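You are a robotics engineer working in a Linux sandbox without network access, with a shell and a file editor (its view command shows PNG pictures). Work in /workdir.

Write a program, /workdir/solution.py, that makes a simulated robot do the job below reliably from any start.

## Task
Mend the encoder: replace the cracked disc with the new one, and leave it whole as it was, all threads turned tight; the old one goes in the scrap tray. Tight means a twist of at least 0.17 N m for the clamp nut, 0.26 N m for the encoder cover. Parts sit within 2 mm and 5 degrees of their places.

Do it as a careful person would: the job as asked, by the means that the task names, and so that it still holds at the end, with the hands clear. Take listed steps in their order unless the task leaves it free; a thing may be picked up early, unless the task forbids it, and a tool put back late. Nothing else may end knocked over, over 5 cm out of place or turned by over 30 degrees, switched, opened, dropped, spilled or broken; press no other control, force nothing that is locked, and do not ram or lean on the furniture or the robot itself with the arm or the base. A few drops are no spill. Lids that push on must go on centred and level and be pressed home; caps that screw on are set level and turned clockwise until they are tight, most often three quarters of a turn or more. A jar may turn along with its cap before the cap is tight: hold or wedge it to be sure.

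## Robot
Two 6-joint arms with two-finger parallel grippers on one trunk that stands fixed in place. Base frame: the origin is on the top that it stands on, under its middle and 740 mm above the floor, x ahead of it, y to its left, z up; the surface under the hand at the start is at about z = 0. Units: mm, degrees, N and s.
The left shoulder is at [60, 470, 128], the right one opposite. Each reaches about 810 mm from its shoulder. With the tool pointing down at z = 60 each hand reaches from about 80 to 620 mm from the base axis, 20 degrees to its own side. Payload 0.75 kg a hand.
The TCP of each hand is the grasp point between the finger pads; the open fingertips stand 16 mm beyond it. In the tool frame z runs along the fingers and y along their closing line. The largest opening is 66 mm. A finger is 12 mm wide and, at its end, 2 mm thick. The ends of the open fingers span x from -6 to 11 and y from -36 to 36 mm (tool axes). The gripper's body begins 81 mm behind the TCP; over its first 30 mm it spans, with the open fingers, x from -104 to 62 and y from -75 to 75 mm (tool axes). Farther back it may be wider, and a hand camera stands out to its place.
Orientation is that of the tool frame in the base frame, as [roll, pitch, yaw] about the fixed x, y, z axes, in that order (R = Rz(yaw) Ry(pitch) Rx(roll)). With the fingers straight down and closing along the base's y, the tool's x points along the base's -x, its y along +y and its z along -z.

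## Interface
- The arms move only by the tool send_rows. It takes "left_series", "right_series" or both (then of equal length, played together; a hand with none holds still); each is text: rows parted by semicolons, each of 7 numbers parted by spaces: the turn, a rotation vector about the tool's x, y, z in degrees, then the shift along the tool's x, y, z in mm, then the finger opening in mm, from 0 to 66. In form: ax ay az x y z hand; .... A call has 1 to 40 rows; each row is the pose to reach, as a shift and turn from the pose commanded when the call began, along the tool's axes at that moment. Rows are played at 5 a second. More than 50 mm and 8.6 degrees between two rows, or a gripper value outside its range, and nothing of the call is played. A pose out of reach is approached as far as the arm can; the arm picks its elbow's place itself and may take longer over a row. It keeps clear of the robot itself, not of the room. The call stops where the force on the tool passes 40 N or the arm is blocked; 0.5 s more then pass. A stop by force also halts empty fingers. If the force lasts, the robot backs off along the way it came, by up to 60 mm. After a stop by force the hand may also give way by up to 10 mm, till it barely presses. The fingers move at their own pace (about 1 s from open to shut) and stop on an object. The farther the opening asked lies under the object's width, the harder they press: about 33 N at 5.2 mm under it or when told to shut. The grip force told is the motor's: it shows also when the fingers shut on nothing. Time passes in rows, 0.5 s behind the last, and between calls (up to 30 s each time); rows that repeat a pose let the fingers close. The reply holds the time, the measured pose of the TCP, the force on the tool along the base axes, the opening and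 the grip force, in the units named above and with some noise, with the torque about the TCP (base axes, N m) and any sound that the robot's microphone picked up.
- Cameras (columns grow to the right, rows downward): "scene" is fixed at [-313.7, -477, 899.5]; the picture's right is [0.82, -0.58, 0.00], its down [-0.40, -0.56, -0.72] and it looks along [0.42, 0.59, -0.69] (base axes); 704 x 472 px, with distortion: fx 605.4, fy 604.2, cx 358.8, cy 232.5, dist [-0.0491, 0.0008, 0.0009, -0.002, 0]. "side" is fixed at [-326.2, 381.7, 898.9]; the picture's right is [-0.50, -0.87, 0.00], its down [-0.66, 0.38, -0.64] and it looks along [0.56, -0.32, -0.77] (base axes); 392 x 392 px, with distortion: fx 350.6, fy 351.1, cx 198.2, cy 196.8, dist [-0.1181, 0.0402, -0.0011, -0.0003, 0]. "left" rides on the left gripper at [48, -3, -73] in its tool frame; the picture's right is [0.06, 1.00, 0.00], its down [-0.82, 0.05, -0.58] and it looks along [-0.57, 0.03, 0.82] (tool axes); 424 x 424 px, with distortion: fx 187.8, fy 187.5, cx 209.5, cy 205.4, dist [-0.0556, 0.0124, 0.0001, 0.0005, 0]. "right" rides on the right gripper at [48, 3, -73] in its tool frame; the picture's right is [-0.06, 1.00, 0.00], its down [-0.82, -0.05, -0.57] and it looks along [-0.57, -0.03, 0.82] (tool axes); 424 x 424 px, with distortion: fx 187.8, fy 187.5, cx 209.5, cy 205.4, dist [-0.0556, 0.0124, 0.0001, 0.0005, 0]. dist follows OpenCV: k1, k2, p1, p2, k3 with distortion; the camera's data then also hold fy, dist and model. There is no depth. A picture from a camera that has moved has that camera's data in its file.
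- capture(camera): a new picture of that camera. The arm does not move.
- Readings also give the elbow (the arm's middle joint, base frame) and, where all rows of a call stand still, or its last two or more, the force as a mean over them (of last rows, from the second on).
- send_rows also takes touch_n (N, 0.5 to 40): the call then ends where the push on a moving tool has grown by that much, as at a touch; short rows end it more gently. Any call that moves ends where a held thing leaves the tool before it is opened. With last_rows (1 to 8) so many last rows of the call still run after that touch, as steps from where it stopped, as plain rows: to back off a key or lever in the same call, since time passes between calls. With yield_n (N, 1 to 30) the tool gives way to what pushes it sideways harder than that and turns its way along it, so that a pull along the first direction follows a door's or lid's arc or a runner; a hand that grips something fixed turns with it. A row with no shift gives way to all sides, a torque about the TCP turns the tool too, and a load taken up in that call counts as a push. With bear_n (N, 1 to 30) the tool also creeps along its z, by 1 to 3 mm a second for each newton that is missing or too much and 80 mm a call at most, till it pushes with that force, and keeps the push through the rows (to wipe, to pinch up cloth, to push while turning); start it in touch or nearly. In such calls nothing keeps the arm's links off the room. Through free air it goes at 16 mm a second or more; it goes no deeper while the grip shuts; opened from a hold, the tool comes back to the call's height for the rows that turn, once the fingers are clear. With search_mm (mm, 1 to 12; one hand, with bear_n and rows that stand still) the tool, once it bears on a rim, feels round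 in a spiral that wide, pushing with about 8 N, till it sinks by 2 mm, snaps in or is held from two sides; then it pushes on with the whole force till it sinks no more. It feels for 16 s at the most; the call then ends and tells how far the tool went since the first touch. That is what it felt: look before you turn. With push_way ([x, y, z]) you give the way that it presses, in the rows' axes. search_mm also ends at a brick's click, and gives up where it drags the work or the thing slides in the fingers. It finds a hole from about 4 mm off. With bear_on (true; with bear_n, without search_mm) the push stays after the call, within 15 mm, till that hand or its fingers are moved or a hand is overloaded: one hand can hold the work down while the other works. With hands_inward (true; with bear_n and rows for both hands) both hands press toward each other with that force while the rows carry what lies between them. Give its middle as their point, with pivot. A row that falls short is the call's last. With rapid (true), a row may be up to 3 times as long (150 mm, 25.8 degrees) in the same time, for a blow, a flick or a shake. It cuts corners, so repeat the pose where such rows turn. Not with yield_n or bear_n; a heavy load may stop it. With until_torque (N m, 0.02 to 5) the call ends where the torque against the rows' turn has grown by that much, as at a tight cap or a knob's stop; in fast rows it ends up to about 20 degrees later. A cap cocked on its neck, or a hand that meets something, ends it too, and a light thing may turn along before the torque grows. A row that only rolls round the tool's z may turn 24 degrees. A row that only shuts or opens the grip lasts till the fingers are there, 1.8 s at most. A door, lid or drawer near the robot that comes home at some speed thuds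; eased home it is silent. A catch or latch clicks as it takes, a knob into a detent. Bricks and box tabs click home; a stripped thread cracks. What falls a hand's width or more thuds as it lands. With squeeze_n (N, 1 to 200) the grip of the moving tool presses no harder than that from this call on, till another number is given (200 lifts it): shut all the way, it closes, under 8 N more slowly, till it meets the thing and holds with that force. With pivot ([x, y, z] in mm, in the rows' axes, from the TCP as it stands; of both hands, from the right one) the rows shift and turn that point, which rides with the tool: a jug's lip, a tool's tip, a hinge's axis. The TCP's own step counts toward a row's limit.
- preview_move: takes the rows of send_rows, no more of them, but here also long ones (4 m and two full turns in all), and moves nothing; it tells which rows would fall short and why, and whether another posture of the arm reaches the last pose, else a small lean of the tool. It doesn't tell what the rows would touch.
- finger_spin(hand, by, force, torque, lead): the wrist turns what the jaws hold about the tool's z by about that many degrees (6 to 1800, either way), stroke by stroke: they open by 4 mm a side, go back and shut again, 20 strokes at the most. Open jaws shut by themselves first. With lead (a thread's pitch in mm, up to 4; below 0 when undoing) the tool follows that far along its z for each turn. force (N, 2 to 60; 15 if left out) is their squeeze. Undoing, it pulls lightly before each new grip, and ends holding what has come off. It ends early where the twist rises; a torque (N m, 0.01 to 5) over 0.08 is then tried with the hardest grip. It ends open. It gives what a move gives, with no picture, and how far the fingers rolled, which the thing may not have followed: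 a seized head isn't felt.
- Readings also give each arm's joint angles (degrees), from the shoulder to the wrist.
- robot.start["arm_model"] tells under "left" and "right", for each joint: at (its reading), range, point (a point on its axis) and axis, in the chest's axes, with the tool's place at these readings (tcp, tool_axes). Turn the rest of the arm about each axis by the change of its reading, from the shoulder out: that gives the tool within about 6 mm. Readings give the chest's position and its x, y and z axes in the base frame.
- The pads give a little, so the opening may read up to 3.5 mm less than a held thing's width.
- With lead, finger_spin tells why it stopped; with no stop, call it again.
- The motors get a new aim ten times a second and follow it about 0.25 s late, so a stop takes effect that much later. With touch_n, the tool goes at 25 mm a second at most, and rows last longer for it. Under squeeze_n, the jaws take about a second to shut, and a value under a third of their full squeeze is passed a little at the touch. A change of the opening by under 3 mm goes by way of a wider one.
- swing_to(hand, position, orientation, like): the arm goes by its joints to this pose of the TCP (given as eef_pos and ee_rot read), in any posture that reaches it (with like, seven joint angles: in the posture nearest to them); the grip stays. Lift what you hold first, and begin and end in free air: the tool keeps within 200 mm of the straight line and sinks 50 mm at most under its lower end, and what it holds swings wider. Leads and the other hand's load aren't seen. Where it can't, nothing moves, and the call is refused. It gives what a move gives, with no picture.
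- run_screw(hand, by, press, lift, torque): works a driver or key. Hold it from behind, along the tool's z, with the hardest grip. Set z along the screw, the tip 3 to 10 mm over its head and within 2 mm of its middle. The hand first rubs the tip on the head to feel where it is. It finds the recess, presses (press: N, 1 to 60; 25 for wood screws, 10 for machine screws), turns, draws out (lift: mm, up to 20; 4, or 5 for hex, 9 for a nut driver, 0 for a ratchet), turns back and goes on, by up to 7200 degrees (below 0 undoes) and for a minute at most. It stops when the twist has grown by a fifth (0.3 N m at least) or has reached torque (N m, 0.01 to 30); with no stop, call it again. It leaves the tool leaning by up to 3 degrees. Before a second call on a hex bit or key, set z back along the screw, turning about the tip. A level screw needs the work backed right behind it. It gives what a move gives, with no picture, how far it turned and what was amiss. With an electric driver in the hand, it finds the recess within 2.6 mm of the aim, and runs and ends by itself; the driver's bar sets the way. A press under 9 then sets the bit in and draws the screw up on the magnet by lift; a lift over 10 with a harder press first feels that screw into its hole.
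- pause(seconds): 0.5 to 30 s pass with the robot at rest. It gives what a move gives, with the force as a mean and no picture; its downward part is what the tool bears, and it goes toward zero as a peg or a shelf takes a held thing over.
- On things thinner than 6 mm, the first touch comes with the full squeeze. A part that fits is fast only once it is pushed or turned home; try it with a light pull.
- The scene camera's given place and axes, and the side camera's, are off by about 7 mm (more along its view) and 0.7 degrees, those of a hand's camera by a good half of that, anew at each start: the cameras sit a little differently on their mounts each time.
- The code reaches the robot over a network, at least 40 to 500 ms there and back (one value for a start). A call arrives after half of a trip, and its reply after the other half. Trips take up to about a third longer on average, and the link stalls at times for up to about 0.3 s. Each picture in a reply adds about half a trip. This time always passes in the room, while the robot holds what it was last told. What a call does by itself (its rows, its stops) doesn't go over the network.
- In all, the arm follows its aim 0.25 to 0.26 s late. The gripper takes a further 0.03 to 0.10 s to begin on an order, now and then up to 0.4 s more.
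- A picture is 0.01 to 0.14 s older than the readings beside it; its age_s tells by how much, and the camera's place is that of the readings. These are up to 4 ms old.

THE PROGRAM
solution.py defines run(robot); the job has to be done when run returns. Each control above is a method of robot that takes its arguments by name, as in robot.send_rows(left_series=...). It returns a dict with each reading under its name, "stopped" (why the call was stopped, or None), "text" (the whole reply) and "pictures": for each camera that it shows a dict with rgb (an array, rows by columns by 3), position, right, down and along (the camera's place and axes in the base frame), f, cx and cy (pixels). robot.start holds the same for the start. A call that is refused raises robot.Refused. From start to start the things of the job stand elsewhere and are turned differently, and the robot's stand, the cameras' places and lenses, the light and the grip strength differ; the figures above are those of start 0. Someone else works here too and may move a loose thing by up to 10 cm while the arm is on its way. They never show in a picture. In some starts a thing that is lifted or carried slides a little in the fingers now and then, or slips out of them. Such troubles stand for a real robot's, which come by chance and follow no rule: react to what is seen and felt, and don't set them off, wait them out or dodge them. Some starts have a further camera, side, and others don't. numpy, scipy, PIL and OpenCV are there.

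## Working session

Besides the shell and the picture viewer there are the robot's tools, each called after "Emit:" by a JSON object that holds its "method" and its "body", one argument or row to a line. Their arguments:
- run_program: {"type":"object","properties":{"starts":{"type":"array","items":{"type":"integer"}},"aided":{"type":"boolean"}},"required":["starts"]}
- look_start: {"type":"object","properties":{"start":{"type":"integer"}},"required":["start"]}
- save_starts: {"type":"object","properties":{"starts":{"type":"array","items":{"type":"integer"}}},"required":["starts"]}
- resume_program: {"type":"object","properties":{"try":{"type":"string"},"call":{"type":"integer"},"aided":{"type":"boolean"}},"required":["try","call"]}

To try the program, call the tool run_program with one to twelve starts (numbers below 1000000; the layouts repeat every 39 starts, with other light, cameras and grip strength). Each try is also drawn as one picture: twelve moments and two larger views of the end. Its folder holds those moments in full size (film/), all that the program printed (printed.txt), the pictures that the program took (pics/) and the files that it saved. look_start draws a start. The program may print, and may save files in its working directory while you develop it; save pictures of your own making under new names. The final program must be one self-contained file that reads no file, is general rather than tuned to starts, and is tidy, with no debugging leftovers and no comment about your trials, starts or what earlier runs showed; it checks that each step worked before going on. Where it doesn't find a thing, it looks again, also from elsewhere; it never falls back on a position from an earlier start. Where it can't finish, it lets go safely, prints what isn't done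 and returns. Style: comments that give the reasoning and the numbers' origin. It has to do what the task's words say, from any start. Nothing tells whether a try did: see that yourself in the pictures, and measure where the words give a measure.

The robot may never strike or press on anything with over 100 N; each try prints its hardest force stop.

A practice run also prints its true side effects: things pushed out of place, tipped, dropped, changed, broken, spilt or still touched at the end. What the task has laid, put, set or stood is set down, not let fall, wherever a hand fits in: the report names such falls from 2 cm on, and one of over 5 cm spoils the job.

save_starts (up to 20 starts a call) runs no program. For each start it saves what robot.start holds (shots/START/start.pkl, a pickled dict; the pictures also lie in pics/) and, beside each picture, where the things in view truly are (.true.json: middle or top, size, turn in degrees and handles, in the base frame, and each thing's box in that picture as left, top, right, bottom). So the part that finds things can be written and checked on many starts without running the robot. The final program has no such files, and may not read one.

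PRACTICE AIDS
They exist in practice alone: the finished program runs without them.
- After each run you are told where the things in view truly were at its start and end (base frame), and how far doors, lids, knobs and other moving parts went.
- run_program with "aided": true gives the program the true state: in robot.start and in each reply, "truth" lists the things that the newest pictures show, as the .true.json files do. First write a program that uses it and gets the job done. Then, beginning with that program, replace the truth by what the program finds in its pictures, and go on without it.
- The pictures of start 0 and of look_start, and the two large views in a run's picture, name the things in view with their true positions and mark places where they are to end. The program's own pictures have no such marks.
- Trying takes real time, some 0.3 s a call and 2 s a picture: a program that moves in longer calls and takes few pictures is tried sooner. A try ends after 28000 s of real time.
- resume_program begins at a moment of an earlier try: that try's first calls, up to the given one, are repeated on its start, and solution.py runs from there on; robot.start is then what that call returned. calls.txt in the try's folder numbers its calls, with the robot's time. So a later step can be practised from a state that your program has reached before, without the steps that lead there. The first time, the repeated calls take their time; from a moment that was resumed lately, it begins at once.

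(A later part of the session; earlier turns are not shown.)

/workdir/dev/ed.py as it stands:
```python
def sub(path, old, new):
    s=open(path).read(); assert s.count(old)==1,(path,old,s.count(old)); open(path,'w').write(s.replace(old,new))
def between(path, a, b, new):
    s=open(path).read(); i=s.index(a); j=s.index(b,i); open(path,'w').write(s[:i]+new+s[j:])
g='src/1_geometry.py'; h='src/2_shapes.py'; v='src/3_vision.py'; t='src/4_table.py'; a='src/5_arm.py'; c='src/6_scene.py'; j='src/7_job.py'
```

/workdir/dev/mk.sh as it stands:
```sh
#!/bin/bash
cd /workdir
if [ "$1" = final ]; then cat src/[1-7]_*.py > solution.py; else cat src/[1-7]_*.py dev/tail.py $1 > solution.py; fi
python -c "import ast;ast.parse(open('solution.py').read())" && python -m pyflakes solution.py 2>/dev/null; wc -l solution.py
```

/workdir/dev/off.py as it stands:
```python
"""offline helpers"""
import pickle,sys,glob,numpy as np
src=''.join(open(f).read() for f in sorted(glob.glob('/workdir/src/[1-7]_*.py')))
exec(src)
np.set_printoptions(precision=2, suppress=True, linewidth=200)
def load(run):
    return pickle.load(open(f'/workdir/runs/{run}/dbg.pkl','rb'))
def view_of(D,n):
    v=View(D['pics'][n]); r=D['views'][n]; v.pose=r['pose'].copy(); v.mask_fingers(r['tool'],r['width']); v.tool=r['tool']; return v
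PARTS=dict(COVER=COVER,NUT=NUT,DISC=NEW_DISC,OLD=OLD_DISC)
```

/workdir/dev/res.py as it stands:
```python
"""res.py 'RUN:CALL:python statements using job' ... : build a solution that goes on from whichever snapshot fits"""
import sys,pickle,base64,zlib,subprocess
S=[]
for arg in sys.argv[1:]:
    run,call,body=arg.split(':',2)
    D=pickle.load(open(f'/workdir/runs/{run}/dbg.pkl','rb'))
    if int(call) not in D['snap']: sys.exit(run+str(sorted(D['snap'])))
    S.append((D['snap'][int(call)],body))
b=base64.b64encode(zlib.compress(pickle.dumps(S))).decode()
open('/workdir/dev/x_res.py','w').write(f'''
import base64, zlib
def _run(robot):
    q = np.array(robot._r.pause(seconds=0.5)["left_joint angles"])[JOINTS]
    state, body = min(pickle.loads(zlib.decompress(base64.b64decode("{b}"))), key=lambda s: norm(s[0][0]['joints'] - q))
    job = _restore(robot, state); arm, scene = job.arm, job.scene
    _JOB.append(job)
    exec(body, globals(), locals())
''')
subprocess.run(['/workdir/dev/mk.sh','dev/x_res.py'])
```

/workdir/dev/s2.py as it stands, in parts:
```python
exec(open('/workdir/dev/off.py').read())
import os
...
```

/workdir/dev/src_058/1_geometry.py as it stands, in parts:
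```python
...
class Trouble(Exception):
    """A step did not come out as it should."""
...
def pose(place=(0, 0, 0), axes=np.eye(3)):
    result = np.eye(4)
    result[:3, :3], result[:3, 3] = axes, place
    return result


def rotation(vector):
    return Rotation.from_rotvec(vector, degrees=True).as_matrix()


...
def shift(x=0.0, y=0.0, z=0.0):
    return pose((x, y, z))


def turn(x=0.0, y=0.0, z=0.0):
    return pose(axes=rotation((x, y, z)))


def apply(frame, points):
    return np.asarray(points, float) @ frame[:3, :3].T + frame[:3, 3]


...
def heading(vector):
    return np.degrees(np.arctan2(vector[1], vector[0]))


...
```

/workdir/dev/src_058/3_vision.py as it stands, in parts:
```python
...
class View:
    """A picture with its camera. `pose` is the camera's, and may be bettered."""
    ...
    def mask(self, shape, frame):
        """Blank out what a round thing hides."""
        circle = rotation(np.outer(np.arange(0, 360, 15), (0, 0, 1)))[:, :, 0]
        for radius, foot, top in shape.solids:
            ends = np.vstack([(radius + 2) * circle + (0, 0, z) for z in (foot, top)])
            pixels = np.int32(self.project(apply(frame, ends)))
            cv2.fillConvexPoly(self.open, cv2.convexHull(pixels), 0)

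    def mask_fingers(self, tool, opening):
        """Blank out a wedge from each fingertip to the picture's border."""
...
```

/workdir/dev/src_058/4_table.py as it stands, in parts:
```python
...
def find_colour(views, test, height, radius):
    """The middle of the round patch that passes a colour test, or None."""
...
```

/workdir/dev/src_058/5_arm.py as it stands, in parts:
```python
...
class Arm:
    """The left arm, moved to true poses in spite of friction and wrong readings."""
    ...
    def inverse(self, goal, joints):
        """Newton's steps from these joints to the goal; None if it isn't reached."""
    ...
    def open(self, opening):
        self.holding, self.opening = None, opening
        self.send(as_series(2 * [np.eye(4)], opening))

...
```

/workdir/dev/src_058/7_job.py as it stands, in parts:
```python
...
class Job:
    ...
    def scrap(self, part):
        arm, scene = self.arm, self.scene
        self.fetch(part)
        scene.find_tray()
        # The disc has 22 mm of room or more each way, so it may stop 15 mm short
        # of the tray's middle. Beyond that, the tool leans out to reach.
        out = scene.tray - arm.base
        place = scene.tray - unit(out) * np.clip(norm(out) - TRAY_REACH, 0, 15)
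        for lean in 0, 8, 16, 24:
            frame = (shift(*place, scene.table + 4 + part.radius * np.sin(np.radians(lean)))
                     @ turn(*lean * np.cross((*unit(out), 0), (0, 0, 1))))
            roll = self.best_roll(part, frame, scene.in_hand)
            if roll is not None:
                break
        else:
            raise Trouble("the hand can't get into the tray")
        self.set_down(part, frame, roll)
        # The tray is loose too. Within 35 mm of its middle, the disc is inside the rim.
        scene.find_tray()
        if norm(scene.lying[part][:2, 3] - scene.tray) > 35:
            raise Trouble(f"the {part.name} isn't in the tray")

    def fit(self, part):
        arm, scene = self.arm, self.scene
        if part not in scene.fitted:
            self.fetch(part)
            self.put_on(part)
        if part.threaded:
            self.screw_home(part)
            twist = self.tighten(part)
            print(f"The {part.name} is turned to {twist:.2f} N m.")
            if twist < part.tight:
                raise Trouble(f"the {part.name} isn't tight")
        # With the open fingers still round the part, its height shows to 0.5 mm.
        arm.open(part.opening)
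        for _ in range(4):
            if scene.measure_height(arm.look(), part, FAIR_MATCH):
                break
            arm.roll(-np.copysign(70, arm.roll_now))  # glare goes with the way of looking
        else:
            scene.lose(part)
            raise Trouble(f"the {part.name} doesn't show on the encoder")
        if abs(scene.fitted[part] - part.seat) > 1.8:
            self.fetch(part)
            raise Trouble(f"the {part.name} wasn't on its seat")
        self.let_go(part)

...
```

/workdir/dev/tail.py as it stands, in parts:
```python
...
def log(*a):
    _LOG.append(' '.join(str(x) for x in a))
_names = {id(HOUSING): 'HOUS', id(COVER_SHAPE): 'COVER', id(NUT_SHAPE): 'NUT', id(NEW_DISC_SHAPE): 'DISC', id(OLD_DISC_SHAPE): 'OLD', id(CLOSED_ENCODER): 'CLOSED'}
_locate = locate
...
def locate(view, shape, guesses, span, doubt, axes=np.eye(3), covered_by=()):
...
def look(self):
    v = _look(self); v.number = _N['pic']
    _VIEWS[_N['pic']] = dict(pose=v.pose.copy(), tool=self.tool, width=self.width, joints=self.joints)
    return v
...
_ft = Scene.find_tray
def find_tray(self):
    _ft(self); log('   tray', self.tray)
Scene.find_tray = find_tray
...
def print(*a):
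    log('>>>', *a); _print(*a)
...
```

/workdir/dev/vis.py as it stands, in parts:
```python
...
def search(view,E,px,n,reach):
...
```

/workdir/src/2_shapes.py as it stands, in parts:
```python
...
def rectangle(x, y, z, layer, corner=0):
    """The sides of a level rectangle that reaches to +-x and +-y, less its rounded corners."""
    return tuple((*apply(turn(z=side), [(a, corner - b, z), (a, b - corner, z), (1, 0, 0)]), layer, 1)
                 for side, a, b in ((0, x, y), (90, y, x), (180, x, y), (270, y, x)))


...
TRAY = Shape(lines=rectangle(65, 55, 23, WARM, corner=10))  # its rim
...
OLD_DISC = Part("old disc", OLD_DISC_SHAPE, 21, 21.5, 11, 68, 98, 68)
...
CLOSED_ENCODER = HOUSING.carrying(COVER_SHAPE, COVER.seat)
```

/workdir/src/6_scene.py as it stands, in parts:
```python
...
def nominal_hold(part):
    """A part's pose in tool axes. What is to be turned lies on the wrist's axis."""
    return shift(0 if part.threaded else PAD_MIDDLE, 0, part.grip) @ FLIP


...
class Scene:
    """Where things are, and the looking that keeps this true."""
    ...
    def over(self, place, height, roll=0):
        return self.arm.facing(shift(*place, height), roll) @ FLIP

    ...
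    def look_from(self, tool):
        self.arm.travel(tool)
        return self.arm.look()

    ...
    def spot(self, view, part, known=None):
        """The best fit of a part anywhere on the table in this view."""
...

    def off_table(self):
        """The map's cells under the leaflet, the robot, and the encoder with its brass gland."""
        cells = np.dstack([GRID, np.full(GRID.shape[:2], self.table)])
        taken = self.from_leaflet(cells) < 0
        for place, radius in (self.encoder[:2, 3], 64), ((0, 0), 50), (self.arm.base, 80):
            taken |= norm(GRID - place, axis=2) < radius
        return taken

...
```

View /workdir/runs/058_start502/film.png

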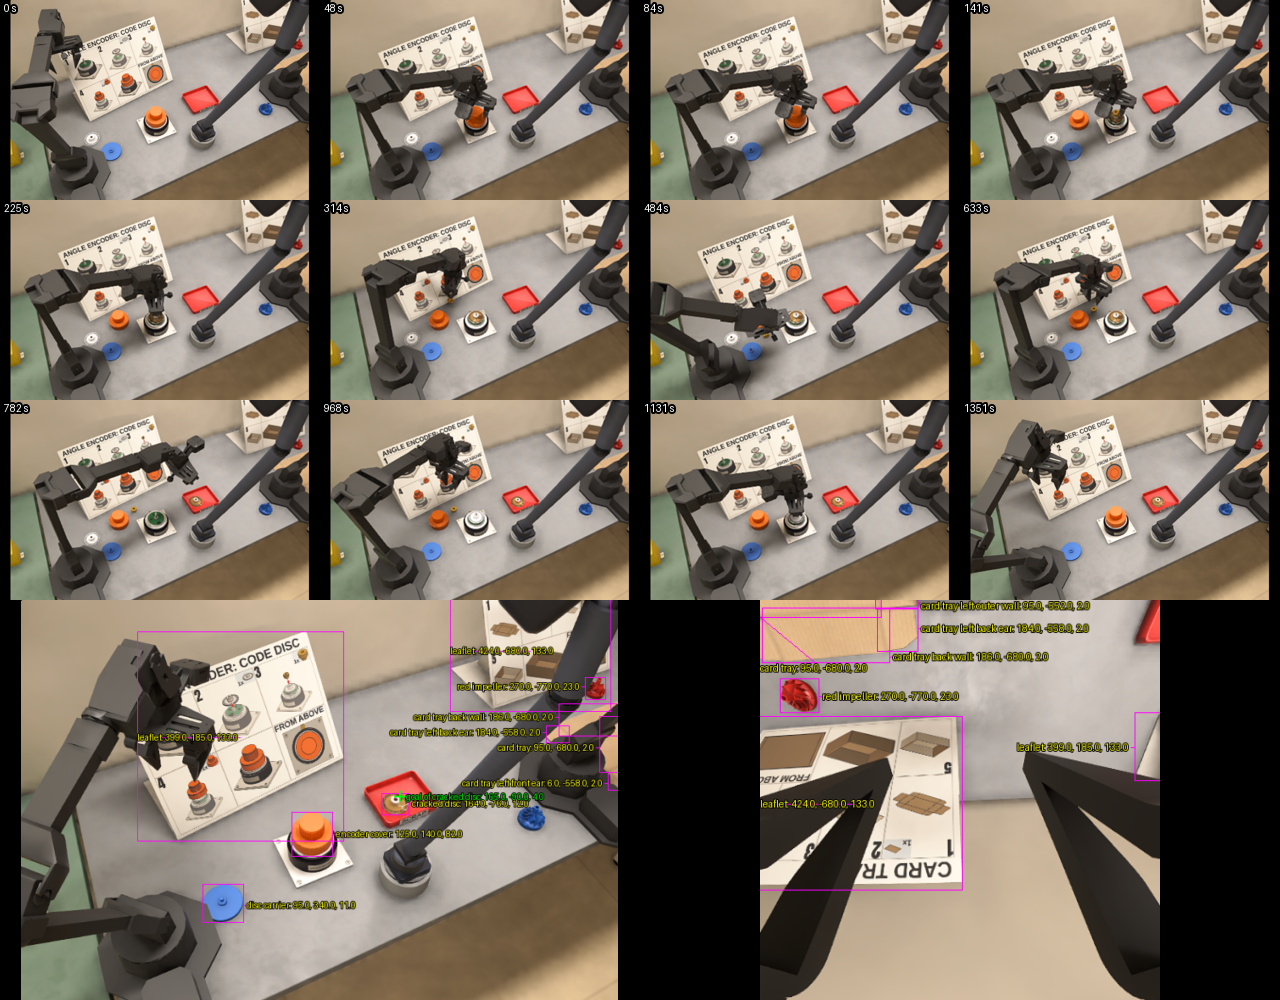

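View /workdir/runs/058_start508/film.png

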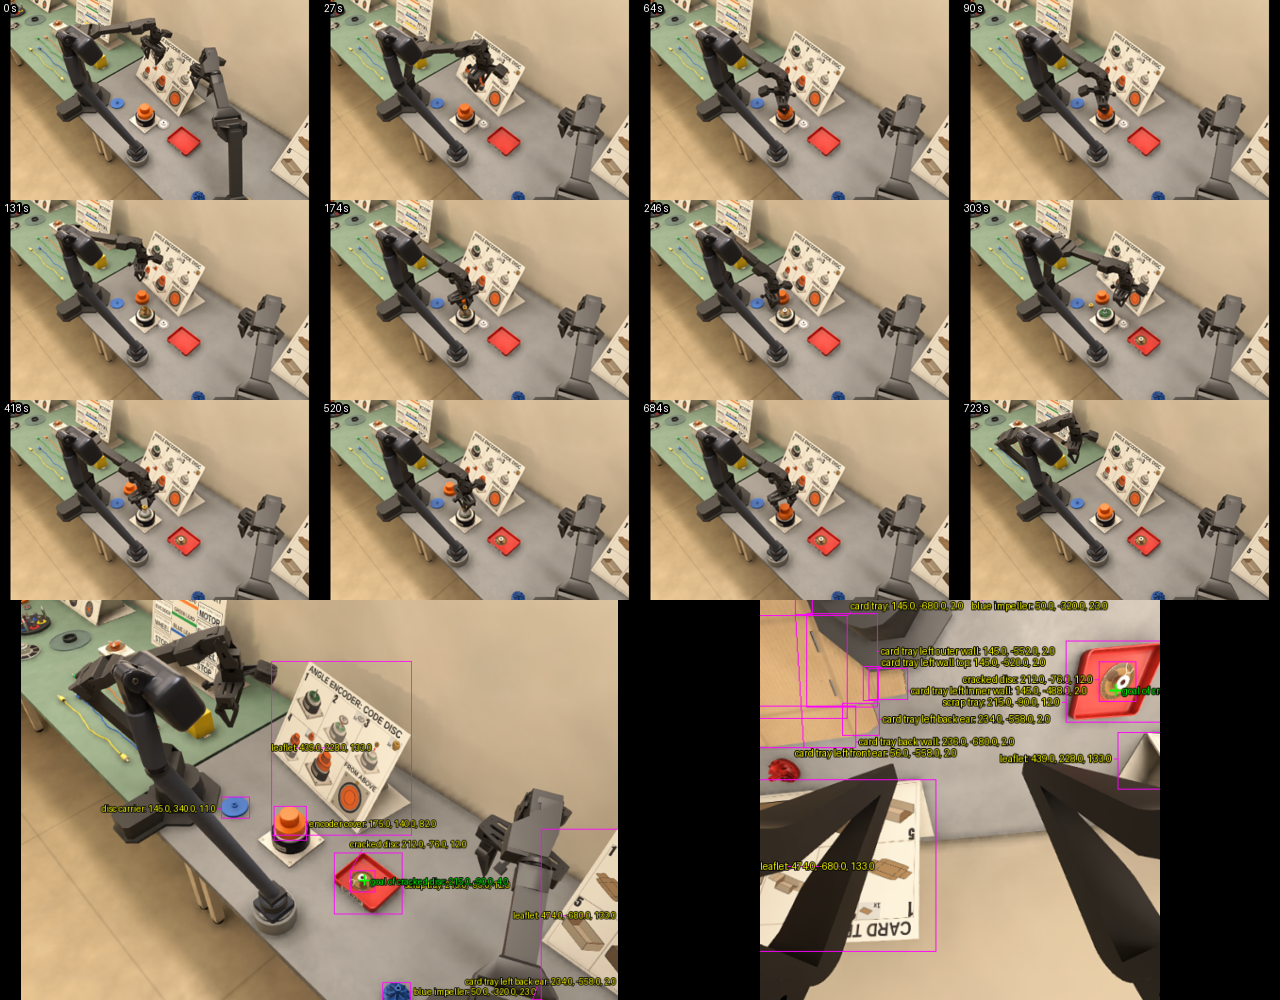

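```bash
cd /workdir; python - <<'E'
exec(open('dev/ed.py').read())
sub(h,'''    return tuple((*apply(turn(z=side), [(a, corner - b, z), (a, b - corner, z), (1, 0, 0)]), layer, 1)
                 for side, a, b in ((0, x, y), (90, y, x), (180, x, y), (270, y, x)))
''','''    return tuple((*apply(turn(z=side), [(a, corner - b, z), (a, b - corner, z), (1, 0, 0)]),
                  layer, 1) for side, a, b in ((0, x, y), (90, y, x), (180, x, y), (270, y, x)))
''')
between(c,'    def find_tray(self):','    def off_table(self):','''    def see_tray(self, view):
        """The tray's pose, or None. Its colour tells roughly where it is, its rim exactly."""
        if self.arm.holding:
            view.mask(self.arm.holding.shape, self.arm.tool @ self.in_hand)
        self.tray = find_colour([view], is_red, self.table + 14, 62)
        if self.tray is None:
            return None
        guesses = [shift(*self.tray, self.table) @ turn(z=angle) for angle in range(0, 180, 15)]
        frame, match = locate(view, TRAY, guesses, (30, 30, 4), (30, 30, 4, 1, 1, 90))
        if match < 0.7:  # two sides alone fit it when it is turned wrongly, too
            return None
        self.tray = frame[:2, 3]
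        return frame

    def find_tray(self):
        """Look at the tray past the old disc, until it shows where it is expected."""
        def leads():
            for _ in range(2):
                if self.tray is not None:
                    yield self.tray
            for bearing in -75, -90, -62:
                yield self.arm.base + 560 * rotation((0, 0, bearing))[:2, 0]
                if self.tray is not None:
                    yield self.tray

        for place in leads():
            # The camera sees freely along the fingers; leaning out, they reach.
            tool = self.over(place, self.table) @ turn(y=-30) @ shift(-40, 0, -210)
            frame = self.see_tray(self.look_from(tool))
            if frame is not None and norm(self.tray - place) < 25:
                return frame
        raise Trouble("the scrap tray is not to be seen")

''')
sub(j,'''        # The tray is loose too. Within 35 mm of its middle, the disc is inside the rim.
        scene.find_tray()
        if norm(scene.lying[part][:2, 3] - scene.tray) > 35:
''','''        # The tray is loose too, so it is looked at again. Its floor leaves the disc
        # 32 by 22 mm of room each way; 8 more allow for the error of two fits.
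        tray = scene.see_tray(arm.look())
        if tray is None:
            tray = scene.find_tray()
        if (abs((inv(tray) @ scene.lying[part])[:2, 3]) > (40, 30)).any():
''')
s=open('dev/tail.py').read()
s=s.replace('''    _ft(self); log('   tray', self.tray)''','''    r = _ft(self); log('   tray', self.tray); return r''')
s=s.replace("id(CLOSED_ENCODER): 'CLOSED'}","id(CLOSED_ENCODER): 'CLOSED', id(TRAY): 'TRAY'}")
open('dev/tail.py','w').write(s)
E
awk 'length>100' src/*.py
cat > /tmp/t.py <<'E'
exec(open('/workdir/dev/off.py').read())
import re,time,types
for r in sorted(glob.glob('/workdir/runs/05[1459]_start*/log.txt')):
    run=r.split('/')[-2]; D=load(run); L=open(r).read()
    if '=== fetch new' not in L: continue
    seg=L[L.index('=== scrap'):L.index('=== fetch new')]
    p=int(re.findall(r'fit p(\d+) fit_lying OLD',seg)[-1])
    stand=np.array(re.search(r'stand \[([^]]*)\]',L).group(1).split(),float)
    disc=[f for f in D['fits'] if f['pic']==p and f['name']=='OLD'][0]['frame']
    out=[]; t=time.time()
    for n in (p-2,p,p+1):
        v=view_of(D,n)
        sc=Scene(types.SimpleNamespace(holding=OLD_DISC if n<p else None,tool=v.tool)); sc.stand=shift(*stand); sc.in_hand=shift(2,0,0)@nominal_hold(OLD_DISC)
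        f=sc.see_tray(v)
        out.append('None' if f is None else f"{(f[:3,3]-stand-(40,-230,0)).round()} {heading(f[:,0]):.0f}")
        if n==p and f is not None: rel=(inv(f)@disc)[:3,3].round()
    print(run,' | '.join(out),'disc',rel,f'{time.time()-t:.1f}s')
E
python /tmp/t.py
```

```text
054_start300 [-1.  7.  1.] 90 | [-2.  0.  1.] 90 | [-1.  3.  1.] 90 disc [6. 3. 2.] 2.6s
054_start301 [-2.  6. -0.] 89 | [-2.  1. -1.] 90 | [-2.  2. -0.] 90 disc [13. -1.  2.] 1.9s
054_start302 [-3.  7.  1.] 89 | [-3.  0.  0.] 89 | [-4.  2.  1.] 89 disc [13.  2.  1.] 2.3s
054_start303 [-3.  5.  1.] 89 | [-3. -1.  1.] 89 | [-3.  0.  2.] 89 disc [14.  1.  1.] 1.9s
054_start304 [-2.  6.  0.] 89 | [-1.  1. -0.] 89 | [-2.  2.  1.] 90 disc [16.  2.  2.] 1.3s
054_start305 [4. 8. 1.] 91 | [ 4.  1. -0.] 91 | [4. 4. 1.] 91 disc [10. -1.  1.] 1.4s
054_start306 [3. 7. 1.] 91 | [ 4.  2. -0.] 91 | [3. 3. 1.] 91 disc [9. 6. 1.] 1.4s
054_start307 [3. 7. 2.] 91 | [4. 1. 1.] 91 | [4. 3. 2.] 91 disc [ 9. -2.  2.] 1.3s
054_start308 [5. 7. 1.] 91 | [4. 2. 0.] 91 | [5. 3. 0.] 91 disc [6. 1. 2.] 1.9s
054_start309 [-5.  6.  2.] 89 | [-4. -0. -0.] 89 | [-4.  1.  2.] 89 disc [18.  2.  1.] 1.4s
054_start310 [3. 7. 1.] 91 | [4. 1. 1.] 91 | [3. 4. 1.] 91 disc [14. -1.  2.] 1.5s
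054_start311 [1. 8. 1.] 90 | [ 2.  2. -0.] 90 | [1. 3. 1.] 90 disc [14.  1.  1.] 1.4s
055_start312 [-2.  6.  2.] 89 | [-2.  0.  0.] 89 | [-2.  2.  1.] 89 disc [15. -0.  1.] 1.5s
055_start313 [1. 5. 1.] 91 | [2. 0. 1.] 90 | [1. 2. 2.] 91 disc [12.  1.  2.] 1.7s
055_start314 [0. 6. 0.] 90 | [ 0.  1. -1.] 90 | [0. 1. 1.] 90 disc [12. -1.  2.] 2.3s
055_start315 [ 2.  7. -0.] 91 | [ 3.  2. -0.] 91 | [ 3.  2. -0.] 91 disc [8. 0. 2.] 2.3s
055_start316 [2. 7. 1.] 91 | [ 2. -0.  1.] 91 | [2. 2. 1.] 91 disc [11. -1.  1.] 2.3s
055_start317 [-1.  7.  1.] 90 | [-1.  1.  1.] 90 | [-1.  2.  1.] 90 disc [9. 7. 1.] 2.3s
055_start318 [-1.  7.  2.] 90 | [1. 0. 0.] 90 | [-1.  2.  2.] 90 disc [17.  2.  1.] 1.9s
055_start319 [6. 8. 2.] 92 | [ 8.  0. -0.] 92 | [8. 3. 2.] 92 disc [ 9. -1.  2.] 1.9s
055_start320 [-1.  6.  2.] 90 | [-1.  0.  1.] 90 | [-1.  2.  2.] 90 disc [12.  0.  2.] 2.1s
055_start321 [1. 5. 1.] 90 | [ 1. -1.  0.] 90 | [1. 1. 1.] 90 disc [14.  8.  2.] 1.8s
055_start322 [-4.  6.  1.] 89 | [-4.  0.  0.] 89 | [-5.  2.  1.] 89 disc [16.  1.  1.] 1.9s
055_start323 [-2.  5.  0.] 90 | [-3. -0.  1.] 90 | [-2. -1.  0.] 90 disc [17.  0.  1.] 1.8s
059_start502 [ 3.  8. -0.] 91 | [3. 2. 0.] 91 | [3. 3. 0.] 91 disc [10. -1.  1.] 2.2s
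059_start504 [-5.  5.  2.] 89 | [-5. -1.  0.] 89 | [-5.  1.  2.] 89 disc [14.  5.  1.] 2.2s
```

```bash
cd /workdir; cat > /tmp/t2.py <<'E'
exec(open('/workdir/dev/off.py').read())
import json,types
from PIL import Image
D=load('059_start504')
arm=Arm(types.SimpleNamespace(start=D['start'])); arm.offsets=D['offsets']; arm.mount=D['mount']
for n in (189,195,197,232,235,237):
    p=json.load(open(f'/workdir/runs/058_start504/pics/{n:03d}_left.json')); p['rgb']=np.array(Image.open(f'/workdir/runs/058_start504/pics/{n:03d}_left.png').convert('RGB'))
    v=View(p); q=arm.inverse(v.pose@inv(arm.told_mount),D['views'][35]['joints']); arm.joints=q; v.pose=arm.tool@arm.mount; v.mask_fingers(arm.tool,37)
    sc=Scene(arm); sc.stand=sc.encoder=shift(168.3,133,-1.8)
    if n in (189,232):
        disc,m=sc.spot(v,OLD_DISC)
    f=sc.see_tray(v)
    v.mask(OLD_DISC.shape,disc)
    old=find_colour([v],is_red,sc.table+14,62)
    print(n,'disc',disc[:3,3],f'{m:.2f}','outline',f[:3,3],'rel',(inv(f)@disc)[:2,3],'old estimate',old,'dist',round(norm(old-disc[:2,3])))
E
python /tmp/t2.py
```

```text
189 disc [208.64 -79.84   0.42] 0.69 outline [203.86 -97.58  -1.1 ] rel [17.86 -4.37] old estimate [210. -98.] dist 18
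195 disc [208.64 -79.84   0.42] 0.69 outline [203.48 -95.61   0.72] rel [15.89 -4.79] old estimate [ 206. -110.] dist 30
197 disc [208.64 -79.84   0.42] 0.69 outline [203.66 -96.05   0.43] rel [16.33 -4.61] old estimate [ 206. -116.] dist 36
232 disc [202.3  -81.02   0.56] 0.73 outline [203.6  -97.63  -1.13] rel [16.58  1.7 ] old estimate [200. -96.] dist 15
235 disc [202.3  -81.02   0.56] 0.73 outline [203.57 -95.62   0.4 ] rel [14.57  1.61] old estimate [ 206. -108.] dist 27
237 disc [202.3  -81.02   0.56] 0.73 outline [203.62 -96.13   0.36] rel [15.07  1.67] old estimate [ 206. -116.] dist 35
```

```bash
cd /workdir; cat > /tmp/a.py <<'E'
import glob,re,numpy as np,collections
M=collections.defaultdict(list)
for r in sorted(glob.glob('/workdir/runs/05[1459]_start*/log.txt')):
    L=open(r).read().split('\n'); sec=''; last={}
    for i,l in enumerate(L):
        m=re.match(r'   fit p\d+ (\w+) (\w+) m=([\d.]+)',l)
        if m: M['match '+m[1]+' '+m[2]].append(float(m[3]))
        m=re.match(r'      height (.*) ([\d.]+) (True|False)',l)
        if m: last[m[1]]=float(m[2])
        m=re.match(r'      in hand p\d+ (.*?) (True|False) \[.*?\] \[.*?\] (.*)',l)
        if m: M['held '+m[1]].append(max(map(float,m[3].split())))
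        m=re.match(r'   spot p\d+ (.*?) \(.([\d.]+)',l)
        if m and i>35: M['spot '+m[1]].append(float(m[2]))
    for k in 'new disc','clamp nut','cover':
        if k in last: M['final height '+k].append(last[k])
for k in sorted(M): print(f'{k:34s} n={len(M[k]):4d}',np.percentile(M[k],[0,2,10,50,90,98,100]).round(2))
E
python /tmp/a.py; cat runs/05[14-9]_start*/printed.txt | grep Mishap | sort | uniq -c | sort -rn
```

```text
final height clamp nut             n=  26 [82.69 82.78 82.94 83.56 83.92 84.12 84.24]
final height cover                 n=  26 [52.71 52.84 53.01 53.3  53.42 53.56 53.61]
final height new disc              n=  26 [67.12 67.14 67.26 67.62 67.84 67.95 68.03]
held clamp nut                     n= 223 [0.61 0.66 0.74 0.86 0.96 0.99 1.  ]
held cover                         n= 227 [0.7  0.73 0.75 0.79 0.84 0.85 0.87]
held new disc                      n= 166 [0.47 0.55 0.61 0.69 0.77 0.83 0.86]
held old disc                      n=  52 [0.54 0.54 0.6  0.7  0.77 0.78 0.8 ]
match find_mount FING              n=  52 [0.78 0.8  0.84 0.92 0.98 1.   1.  ]
match fit_lying COVER              n=  83 [0.02 0.56 0.88 0.95 1.   1.   1.  ]
match fit_lying DISC               n=  59 [0.   0.   0.69 0.79 0.87 0.9  0.9 ]
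match fit_lying NUT                n=  80 [0.   0.34 0.68 0.78 0.89 0.93 0.98]
match fit_lying OLD                n=  26 [0.6  0.62 0.69 0.76 0.81 0.82 0.82]
match measure_height COVER         n= 294 [0.49 0.59 0.64 0.71 0.76 0.78 0.8 ]
match measure_height DISC          n=  26 [0.55 0.59 0.66 0.7  0.76 0.79 0.79]
match measure_height NUT           n= 496 [0.53 0.69 0.74 0.82 0.89 0.92 0.95]
match measure_height OLD           n=  52 [0.34 0.4  0.48 0.65 0.77 0.79 0.81]
match see_encoder HOUS             n=1298 [0.57 0.85 0.9  0.95 0.99 1.   1.  ]
match sight CLOSED                 n= 182 [0.1  0.2  0.74 0.85 0.9  0.92 0.97]
spot clamp nut                     n=  37 [0.15 0.23 0.39 0.72 0.9  0.92 0.95]
spot cover                         n=  29 [0.97 0.98 1.   1.   1.   1.   1.  ]
spot new disc                      n=  33 [0.2  0.39 0.6  0.69 0.77 0.8  0.82]
     14 Mishap: there is no room for the clamp nut.
     11 Mishap: the cover slipped out of the fingers.
      7 Mishap: the cover is not to be seen.
      7 Mishap: the clamp nut is no longer where it was.
      6 Mishap: the new disc is no longer where it was.
      5 Mishap: the old disc isn't in the tray.
      5 Mishap: the fingers met something on their way to the old disc.
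      5 Mishap: the cover has slid in the fingers.
      4 Mishap: the cover is no longer where it was.
      3 Mishap: the new disc has slid in the fingers.
      3 Mishap: the clamp nut slipped out of the fingers.
      1 Mishap: the old disc slipped out of the fingers.
      1 Mishap: the old disc is no longer where it was.
      1 Mishap: the cover isn't tight.
      1 Mishap: the cover had to be drawn into the open.
      1 Mishap: the cover didn't slide on.
      1 Mishap: the clamp nut had to be drawn into the open.
      1 Mishap: the clamp nut doesn't line up with the encoder.
      1 Mishap: the clamp nut didn't slide on.
      1 Mishap: the arm was held up: something is in its way.
```

```bash
cd /workdir; python - <<'E'
exec(open('dev/ed.py').read())
sub(j,'''        if abs(scene.fitted[part] - part.seat) > 1.8:
''','''        if not -3 < scene.fitted[part] - part.seat < 1.8:  # heights tend to show too low
''')
E
grep -n "=== fetch new disc" runs/059_start50[24]/log.txt runs/055_start319/log.txt
B='[job.attempt(job.scrap, OLD_DISC) for job in 5*[job]]'
python dev/res.py "059_start504:157:$B"
```

```text
runs/059_start502/log.txt:243:=== fetch new disc (call 158)
runs/059_start504/log.txt:242:=== fetch new disc (call 157)
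runs/059_start504/log.txt:257:=== fetch new disc (call 166)
runs/055_start319/log.txt:252:=== fetch new disc (call 163)
1843 solution.py
```

Emit:
{"method": "resume_program", "body": {
  "try": "059_start504",
  "call": 157
}}

```text
start 504: the program ran to its end; ended at 593 s after 196 calls; force stops 0; side effects: none; picture: runs/060_start504/film.png
truly, at the start (base frame, mm): new disc middle [70.0, 215.0, 8.0], turned 147.0 degrees; encoder cover middle [175.0, 140.0, 82.0], turned -90.0 degrees; encoder scrap top [215.0, -90.0, 4.0], turned -90.0 degrees; leaflet middle [383.0, 89.0, 133.0], turned -90.0 degrees; card tray left back ear middle [234.0, -558.0, 2.0], turned to 0.0 degrees (shut 90.0, open 0.0); disc carrier middle [145.0, 340.0, 11.0], turned -90.0 degrees; card tray left inner wall middle [145.0, -488.0, 2.0], turned to 0.0 degrees (shut 90.0, open 0.0); leaflet middle [474.0, -680.0, 133.0], turned -90.0 degrees; card tray left wall top middle [145.0, -520.0, 2.0], turned to 0.0 degrees (shut 90.0, open 0.0); card tray left outer wall middle [145.0, -552.0, 2.0], turned to 0.0 degrees (shut 90.0, open 0.0); card tray back wall middle [236.0, -680.0, 2.0], turned to 0.0 degrees (shut 90.0, open 0.0); card tray middle [145.0, -680.0, 2.0], turned -90.0 degrees; blue impeller middle [50.0, -320.0, 23.0], turned -79.0 degrees; red impeller middle [320.0, -770.0, 23.0], turned -90.0 degrees
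truly, at the end (base frame, mm): new disc middle [70.0, 215.0, 8.0], turned 147.0 degrees; clamp nut middle [204.0, 260.0, 10.0], turned 7.0 degrees; encoder cover middle [273.0, 394.0, 28.0], turned -64.0 degrees; cracked disc middle [209.0, -74.0, 12.0], turned -39.0 degrees; encoder scrap top [215.0, -91.0, 4.0], turned -90.0 degrees; scrap tray middle [215.0, -91.0, 12.0], turned -90.0 degrees; leaflet middle [383.0, 89.0, 133.0], turned -90.0 degrees; blue impeller middle [50.0, -320.0, 23.0], turned -79.0 degrees; card tray left back ear middle [234.0, -558.0, 2.0], turned to 0.0 degrees (shut 90.0, open 0.0); card tray left inner wall middle [145.0, -488.0, 2.0], turned to 0.0 degrees (shut 90.0, open 0.0); leaflet middle [474.0, -680.0, 133.0], turned -90.0 degrees; card tray left wall top middle [145.0, -520.0, 2.0], turned to 0.0 degrees (shut 90.0, open 0.0); card tray left outer wall middle [145.0, -552.0, 2.0], turned to 0.0 degrees (shut 90.0, open 0.0); card tray back wall middle [236.0, -680.0, 2.0], turned to 0.0 degrees (shut 90.0, open 0.0); card tray middle [145.0, -680.0, 2.0], turned -90.0 degrees; disc carrier middle [145.0, 340.0, 11.0], turned -90.0 degrees
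truly, parts that move: card tray left back ear turns from 90 (shut) to 0 (open) degrees: 0 at the start, 0 to 0 on the way, 0 at the end; card tray left inner wall turns from 90 (shut) to 0 (open) degrees: 0 at the start, 0 to 0 on the way, 0 at the end; card tray left wall top turns from 90 (shut) to 0 (open) degrees: 0 at the start, 0 to 0 on the way, 0 at the end; card tray left outer wall turns from 90 (shut) to 0 (open) degrees: 0 at the start, 0 to 0 on the way, 0 at the end; card tray back wall turns from 90 (shut) to 0 (open) degrees: 0 at the start, 0 to 0 on the way, 0 at the end
Mishap: the old disc is no longer where it was.
Mishap: the arm can't reach there.
Mishap: the arm can't reach there.
Mishap: the arm can't reach there.
Mishap: the arm can't reach there.
Mishap: the arm can't reach there.
Mishap: the arm can't reach there.
Mishap: the arm can't reach there.
Mishap: the fingers met something on their way to the old disc.
Mishap: the fingers met something on their way to the old disc.
calls 195 pics 42 time 592.3 cpu 24
```

```bash
cd /workdir; grep -v "move miss" runs/060_start504/log.txt | cut -c1-235 | sed 's/left_//g' | awk 'NR<=135' | grep -v "^c.*\(move/go\|travel\)" 
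```

```text
=== scrap old disc (call 0)
=== fetch old disc (call 0)
c1 t283.4 fetch/open/send n2 [0.000 0.000 0.000 0.000 0.000 0.000 37.000]  [198.9, -7.8, 196.5] q6 -0.9 F [-1.2, 4.7, -2.0] Mz -0.06 w 36.8 0.0  
   spot p1 old disc ('0.85', array([199.25, -83.16,  -0.81]), array([-0.  , -0.02,  1.  ])) [(0.79, 0, array([199., -83.])), (0.78, 0, array([199., -83.])), (0.19, 12, array([ 244., -161.])), (0.12, 9, array([ 212., -155.]))]
=== pick_up old disc  (call 3)
   fit p2 fit_lying OLD m=0.10 at [195.69 -89.46  -1.37] d [-3.56 -6.3  -0.55] rot [ 3.6   3.79 -0.  ] tilt 5.7
      others [(0.1, 5, array([196., -90.]))]
>>> Mishap: the old disc is no longer where it was.
=== back_off (call 6)
c7 t291.8 back_off/open/send n2 [0.000 0.000 0.000 0.000 0.000 0.000 52.800]  [212.7, -84.1, 65.1] q6 -1.0 F [-2.8, 11.4, -2.1] Mz -0.06 w 52.8 0.2  
>>> Mishap: the arm can't reach there.
=== back_off (call 7)
c8 t293.0 back_off/open/send n2 [0.000 0.000 0.000 0.000 0.000 0.000 66.000]  [212.8, -85.6, 65.0] q6 -1.0 F [0.9, -4.1, 2.0] Mz -0.04 w 65.9 0.1  
>>> Mishap: the arm can't reach there.
=== back_off (call 8)
c9 t294.1 back_off/open/send n2 [0.000 0.000 0.000 0.000 0.000 0.000 66.000]  [212.7, -85.6, 64.9] q6 -1.0 F [1.0, -3.8, 1.4] Mz -0.07 w 65.9 0.1  
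>>> Mishap: the arm can't reach there.
=== back_off (call 9)
c10 t295.1 back_off/open/send n2 [0.000 0.000 0.000 0.000 0.000 0.000 66.000]  [212.6, -84.7, 64.6] q6 -1.0 F [-2.9, 10.3, -1.2] Mz -0.06 w 65.9 0.1  
>>> Mishap: the arm can't reach there.
=== back_off (call 10)
c11 t296.1 back_off/open/send n2 [0.000 0.000 0.000 0.000 0.000 0.000 66.000]  [212.6, -84.7, 64.6] q6 -1.0 F [-3.0, 9.2, -1.1] Mz -0.01 w 65.9 0.0  
>>> Mishap: the arm can't reach there.
=== back_off (call 11)
c12 t297.2 back_off/open/send n2 [0.000 0.000 0.000 0.000 0.000 0.000 66.000]  [212.5, -84.8, 64.7] q6 -1.0 F [-2.5, 8.6, -1.7] Mz -0.03 w 65.9 0.0  
>>> Mishap: the arm can't reach there.
=== back_off (call 12)
c13 t298.2 back_off/open/send n2 [0.000 0.000 0.000 0.000 0.000 0.000 66.000]  [212.5, -84.9, 64.7] q6 -1.0 F [-1.8, 9.1, -1.4] Mz -0.07 w 65.9 0.1  
>>> Mishap: the arm can't reach there.
=== scrap old disc (call 13)
=== fetch old disc (call 13)
c14 t299.6 fetch/open/send n2 [0.000 0.000 0.000 0.000 0.000 0.000 37.000]  [212.5, -84.4, 64.7] q6 -1.0 F [-2.2, 8.3, -0.4] Mz -0.1 w 36.8 0.0  
   spot p3 old disc ('0.70', array([ 197.52, -114.4 ,   -2.77]), array([-0.02,  0.  ,  1.  ])) [(0.7, 1, array([ 198., -114.])), (0.25, 6, array([ 172., -155.])), (0.2, 5, array([ 240., -157.])), (0.19, 8, array([195., -92.]))]
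=== pick_up old disc  (call 17)
   fit p4 fit_lying OLD m=0.71 at [ 196.23 -112.15    0.6 ] d [-1.3   2.25  3.37] rot [-0.38 -0.03  0.  ] tilt 1.1
      others [(0.71, 1, array([ 196., -112.]))]
c23 t314.6 lower/go/send n20 [0.273 -0.160 0.070 -4.322 -2.080 52.424 37.000] {'touch_n': 8} [201.3, -107.0, 51.6] q6 -108.4 F [-0.3, 6.9, -1.2] Mz 0.02 w 36.8 0.1 stopped in row 8 (left hand): the force on the tool changed by as much 
c24 t316.0 lower/go/send n14 [-0.687 0.434 0.201 -1.986 0.653 27.439 37.000] {'touch_n': 8} [201.5, -107.3, 47.1] q6 -108.4 F [-1.1, 3.6, -1.7] Mz -0.02 w 36.8 0.0 stopped in row 4 (left hand): the force on the tool changed by as much 
c25 t317.1 lower/go/send n12 [-0.433 0.205 0.044 -2.459 0.158 24.815 37.000] {'touch_n': 8} [201.4, -107.2, 42.8] q6 -108.3 F [1.0, -5.4, 0.7] Mz 0.01 w 36.8 0.1 stopped in row 2 (left hand): the force on the tool changed by as much as
c26 t319.8 lower/go/send n10 [-0.512 0.202 -0.057 -1.495 0.126 20.623 37.000] {'touch_n': 8} [202.8, -110.2, 22.3] q6 -107.8 F [2.2, -12.1, 2.6] Mz -0.03 w 36.8 0.2  
   fit p5 fit_lying OLD m=0.57 at [ 196.24 -111.74   -0.23] d [ 0.01  0.4  -0.83] rot [ 0.55  0.79 -0.  ] tilt 0.3
      others [(0.57, 0, array([ 196., -112.]))]
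c30 t325.1 pick_up/close_on/send n3 [0.000 0.000 0.000 0.000 0.000 0.000 0.000]  [205.1, -107.5, 22.2] q6 -108.2 F [0.2, 3.2, 2.6] Mz 0.05 w 20.5 33.1  
=== lift old disc [ 1.66 -0.   21.42] (call 30)
c31 t327.1 lift/go/send n7 [0.435 -0.154 -0.209 3.754 -0.541 -19.056 0.000]  [204.5, -106.5, 39.8] q6 -108.9 F [-2.1, 11.7, -0.4] Mz 0.04 w 20.5 33.1  
      in hand p6 old disc True [ 1.86  0.28 20.03] [-0.62 -5.66  0.  ] 0.51 0.31 0.44 0.33 0.41 0.28 0.40 0.19 0.28 0.21 0.30 0.18 0.32 0.42
   fit p7 see_tray TRAY m=0.97 at [203.27 -95.32   0.21] d [ -0.73 -11.32   2.03] rot [ 0.12 -0.19 88.67] tilt 0.2
   tray [203.27 -95.32]
c39 preview left hand would fall short: row 6 (row 6: the arm is stretched; short by 4.0 mm and 0.0 degrees; another posture of the arm reaches the last pose)
c40 preview left hand would fall short: row 6 (row 6: the arm is stretched; short by 5.0 mm and 0.0 degrees; another posture of the arm reaches the last pose)
=== set_down old disc [199.59 -80.78   2.18] -60 (call 41)
      in hand p8 old disc True [ 1.84 -0.14 21.64] [ 0.34 -3.88  0.  ] 0.58 0.41 0.69 0.35 0.55 0.30 0.47 0.27 0.36 0.58 0.41 0.69 0.31 0.49
c48 t356.9 lower/go/send n25 [0.871 0.776 0.940 -7.825 -5.073 69.547 0.000] {'touch_n': 8} [210.5, -79.0, 23.9] q6 -59.1 F [1.3, -6.6, 2.9] Mz 0.04 w 20.5 32.4 stopped in row 22 (left hand): the force on the tool changed by as much as 
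c49 t358.4 lower/go/send n8 [0.793 0.168 0.791 -2.179 -2.215 15.094 0.000] {'touch_n': 8} [210.4, -79.0, 23.8] q6 -59.1 F [1.8, -6.6, 2.1] Mz 0.02 w 20.5 33.0 stopped in row 4 (left hand): the force on the tool changed by as much as wa
c50 t359.6 let_go/open/send n2 [0.000 0.000 0.000 0.000 0.000 0.000 37.000]  [210.1, -78.2, 26.7] q6 -59.4 F [-2.7, 10.9, -0.3] Mz 0.05 w 37.4 0.1  
c51 t361.6 let_go/go/send n7 [-0.402 -0.269 -0.363 2.110 2.915 -48.930 37.000]  [209.7, -80.2, 67.9] q6 -59.7 F [-0.8, 6.4, -2.3] Mz 0.0 w 37.4 0.0  
   fit p9 fit_lying OLD m=0.78 at [199.76 -82.23   0.25] d [-0.71 -0.16 -1.93] rot [-0.55 -1.74  0.  ] tilt 1.8
      others [(0.78, 1, array([200., -82.]))]
   fit p10 see_tray TRAY m=0.54 at [ 202.43 -124.78   -1.72] d [-1.57 25.22  0.1 ] rot [ 0.27 -0.   88.7 ] tilt 0.2
   fit p11 see_tray TRAY m=1.00 at [203.6  -96.48   0.18] d [-4.4  25.52  2.  ] rot [ 0.24 -0.07 88.71] tilt 0.2
   fit p12 see_tray TRAY m=0.98 at [203.58 -95.9    0.45] d [-2.42 20.1   2.27] rot [-0.    0.21 88.71] tilt 0.2
   tray [203.58 -95.9 ]
=== scrap old disc (call 61)
=== fetch old disc (call 61)
c62 t379.2 fetch/open/send n2 [0.000 0.000 0.000 0.000 0.000 0.000 37.000]  [196.6, -22.1, 198.2] q6 -1.4 F [-1.0, 4.9, -2.0] Mz -0.06 w 37.4 0.1  
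   spot p13 old disc ('0.85', array([200.27, -82.44,  -0.99]), array([-0.  , -0.01,  1.  ])) [(0.79, 0, array([200., -82.])), (0.79, 0, array([200., -83.])), (0.23, 1, array([ 267., -114.])), (0.19, 9, array([ 244., -156.]))]
=== pick_up old disc  (call 64)
   fit p14 fit_lying OLD m=0.75 at [200.76 -82.64   0.24] d [ 0.49 -0.2   1.23] rot [0.45 1.25 0.  ] tilt 1.5
      others [(0.76, 1, array([201., -83.]))]
c75 t399.1 lower/go/send n20 [0.120 1.488 0.018 4.560 -3.120 51.531 37.000] {'touch_n': 8} [214.5, -79.0, 23.7] q6 -1.7 F [0.2, -3.0, 1.6] Mz -0.1 w 37.4 0.1  
   fit p15 fit_lying OLD m=0.63 at [201.2  -83.     0.55] d [ 0.44 -0.36  0.31] rot [ 0.03 -1.15  0.  ] tilt 0.9
      others [(0.61, 0, array([201., -83.]))]
c80 t405.6 pick_up/close_on/send n3 [0.000 0.000 0.000 0.000 0.000 0.000 0.000]  [213.8, -80.6, 20.9] q6 -0.9 F [1.8, -1.7, 2.1] Mz 0.0 w 20.8 32.8  
=== lift old disc [ 3.   0.  21.5] (call 80)
c81 t407.6 lift/go/send n7 [-0.021 -0.623 -0.124 -0.496 2.221 -30.989 0.000]  [212.2, -78.8, 36.8] q6 -0.9 F [-0.1, 0.8, -3.0] Mz 0.06 w 20.8 33.1  
      in hand p16 old disc True [ 1.89  0.13 20.46] [0.03 0.11 0.  ] 0.60 0.54 0.61 0.45 0.42 0.34 0.32 0.30 0.26 0.58 0.43 0.41 0.22 0.40
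   fit p17 see_tray TRAY m=0.99 at [203.33 -91.72   0.41] d [-0.67 -7.72  2.23] rot [ 0.05  0.09 88.75] tilt 0.1
   tray [203.33 -91.72]
=== set_down old disc [199.95 -78.5    2.18] 0 (call 86)
      in hand p18 old disc True [ 2.77  0.03 19.82] [ 0.58 -0.71  0.  ] 0.54 0.48 0.47 0.38 0.47 0.37 0.27 0.30 0.27 0.54 0.33 0.48 0.29 0.41
c91 t426.4 lower/go/send n25 [-0.521 1.126 0.449 -0.231 -8.664 64.165 0.000] {'touch_n': 8} [213.6, -77.4, 20.8] q6 -0.8 F [1.3, -1.7, 1.5] Mz 0.06 w 20.8 33.1 stopped in row 21 (left hand): the force on the tool changed by as much as 
c92 t427.6 lower/go/send n8 [-0.219 0.805 0.564 1.489 -1.679 14.480 0.000] {'touch_n': 8} [213.3, -76.0, 21.3] q6 -0.8 F [-2.3, 8.0, 0.0] Mz -0.04 w 20.8 33.0 stopped in row 3 (left hand): the force on the tool changed by as much as wa
c93 t428.9 let_go/open/send n2 [0.000 0.000 0.000 0.000 0.000 0.000 37.000]  [213.3, -76.1, 21.3] q6 -0.8 F [-1.1, 1.8, -0.4] Mz -0.01 w 36.8 0.1  
c94 t430.9 let_go/go/send n7 [-0.036 -1.604 -0.464 -2.552 4.249 -59.883 37.000]  [214.0, -77.7, 67.0] q6 -1.0 F [0.2, -0.5, -2.7] Mz 0.06 w 36.8 0.0  
   fit p19 fit_lying OLD m=0.72 at [200.02 -79.49   0.56] d [-0.56 -0.73 -1.62] rot [1.54 1.33 0.  ] tilt 2.0
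      others [(0.73, 1, array([200., -80.]))]
   fit p20 see_tray TRAY m=0.58 at [216.97 -98.41  -1.54] d [-31.03  23.59   0.28] rot [-0.01 -0.05 88.68] tilt 0.0
   fit p21 see_tray TRAY m=1.00 at [203.52 -97.15  -0.12] d [-2.48 28.85  1.7 ] rot [ 0.11 -0.16 88.79] tilt 0.2
```

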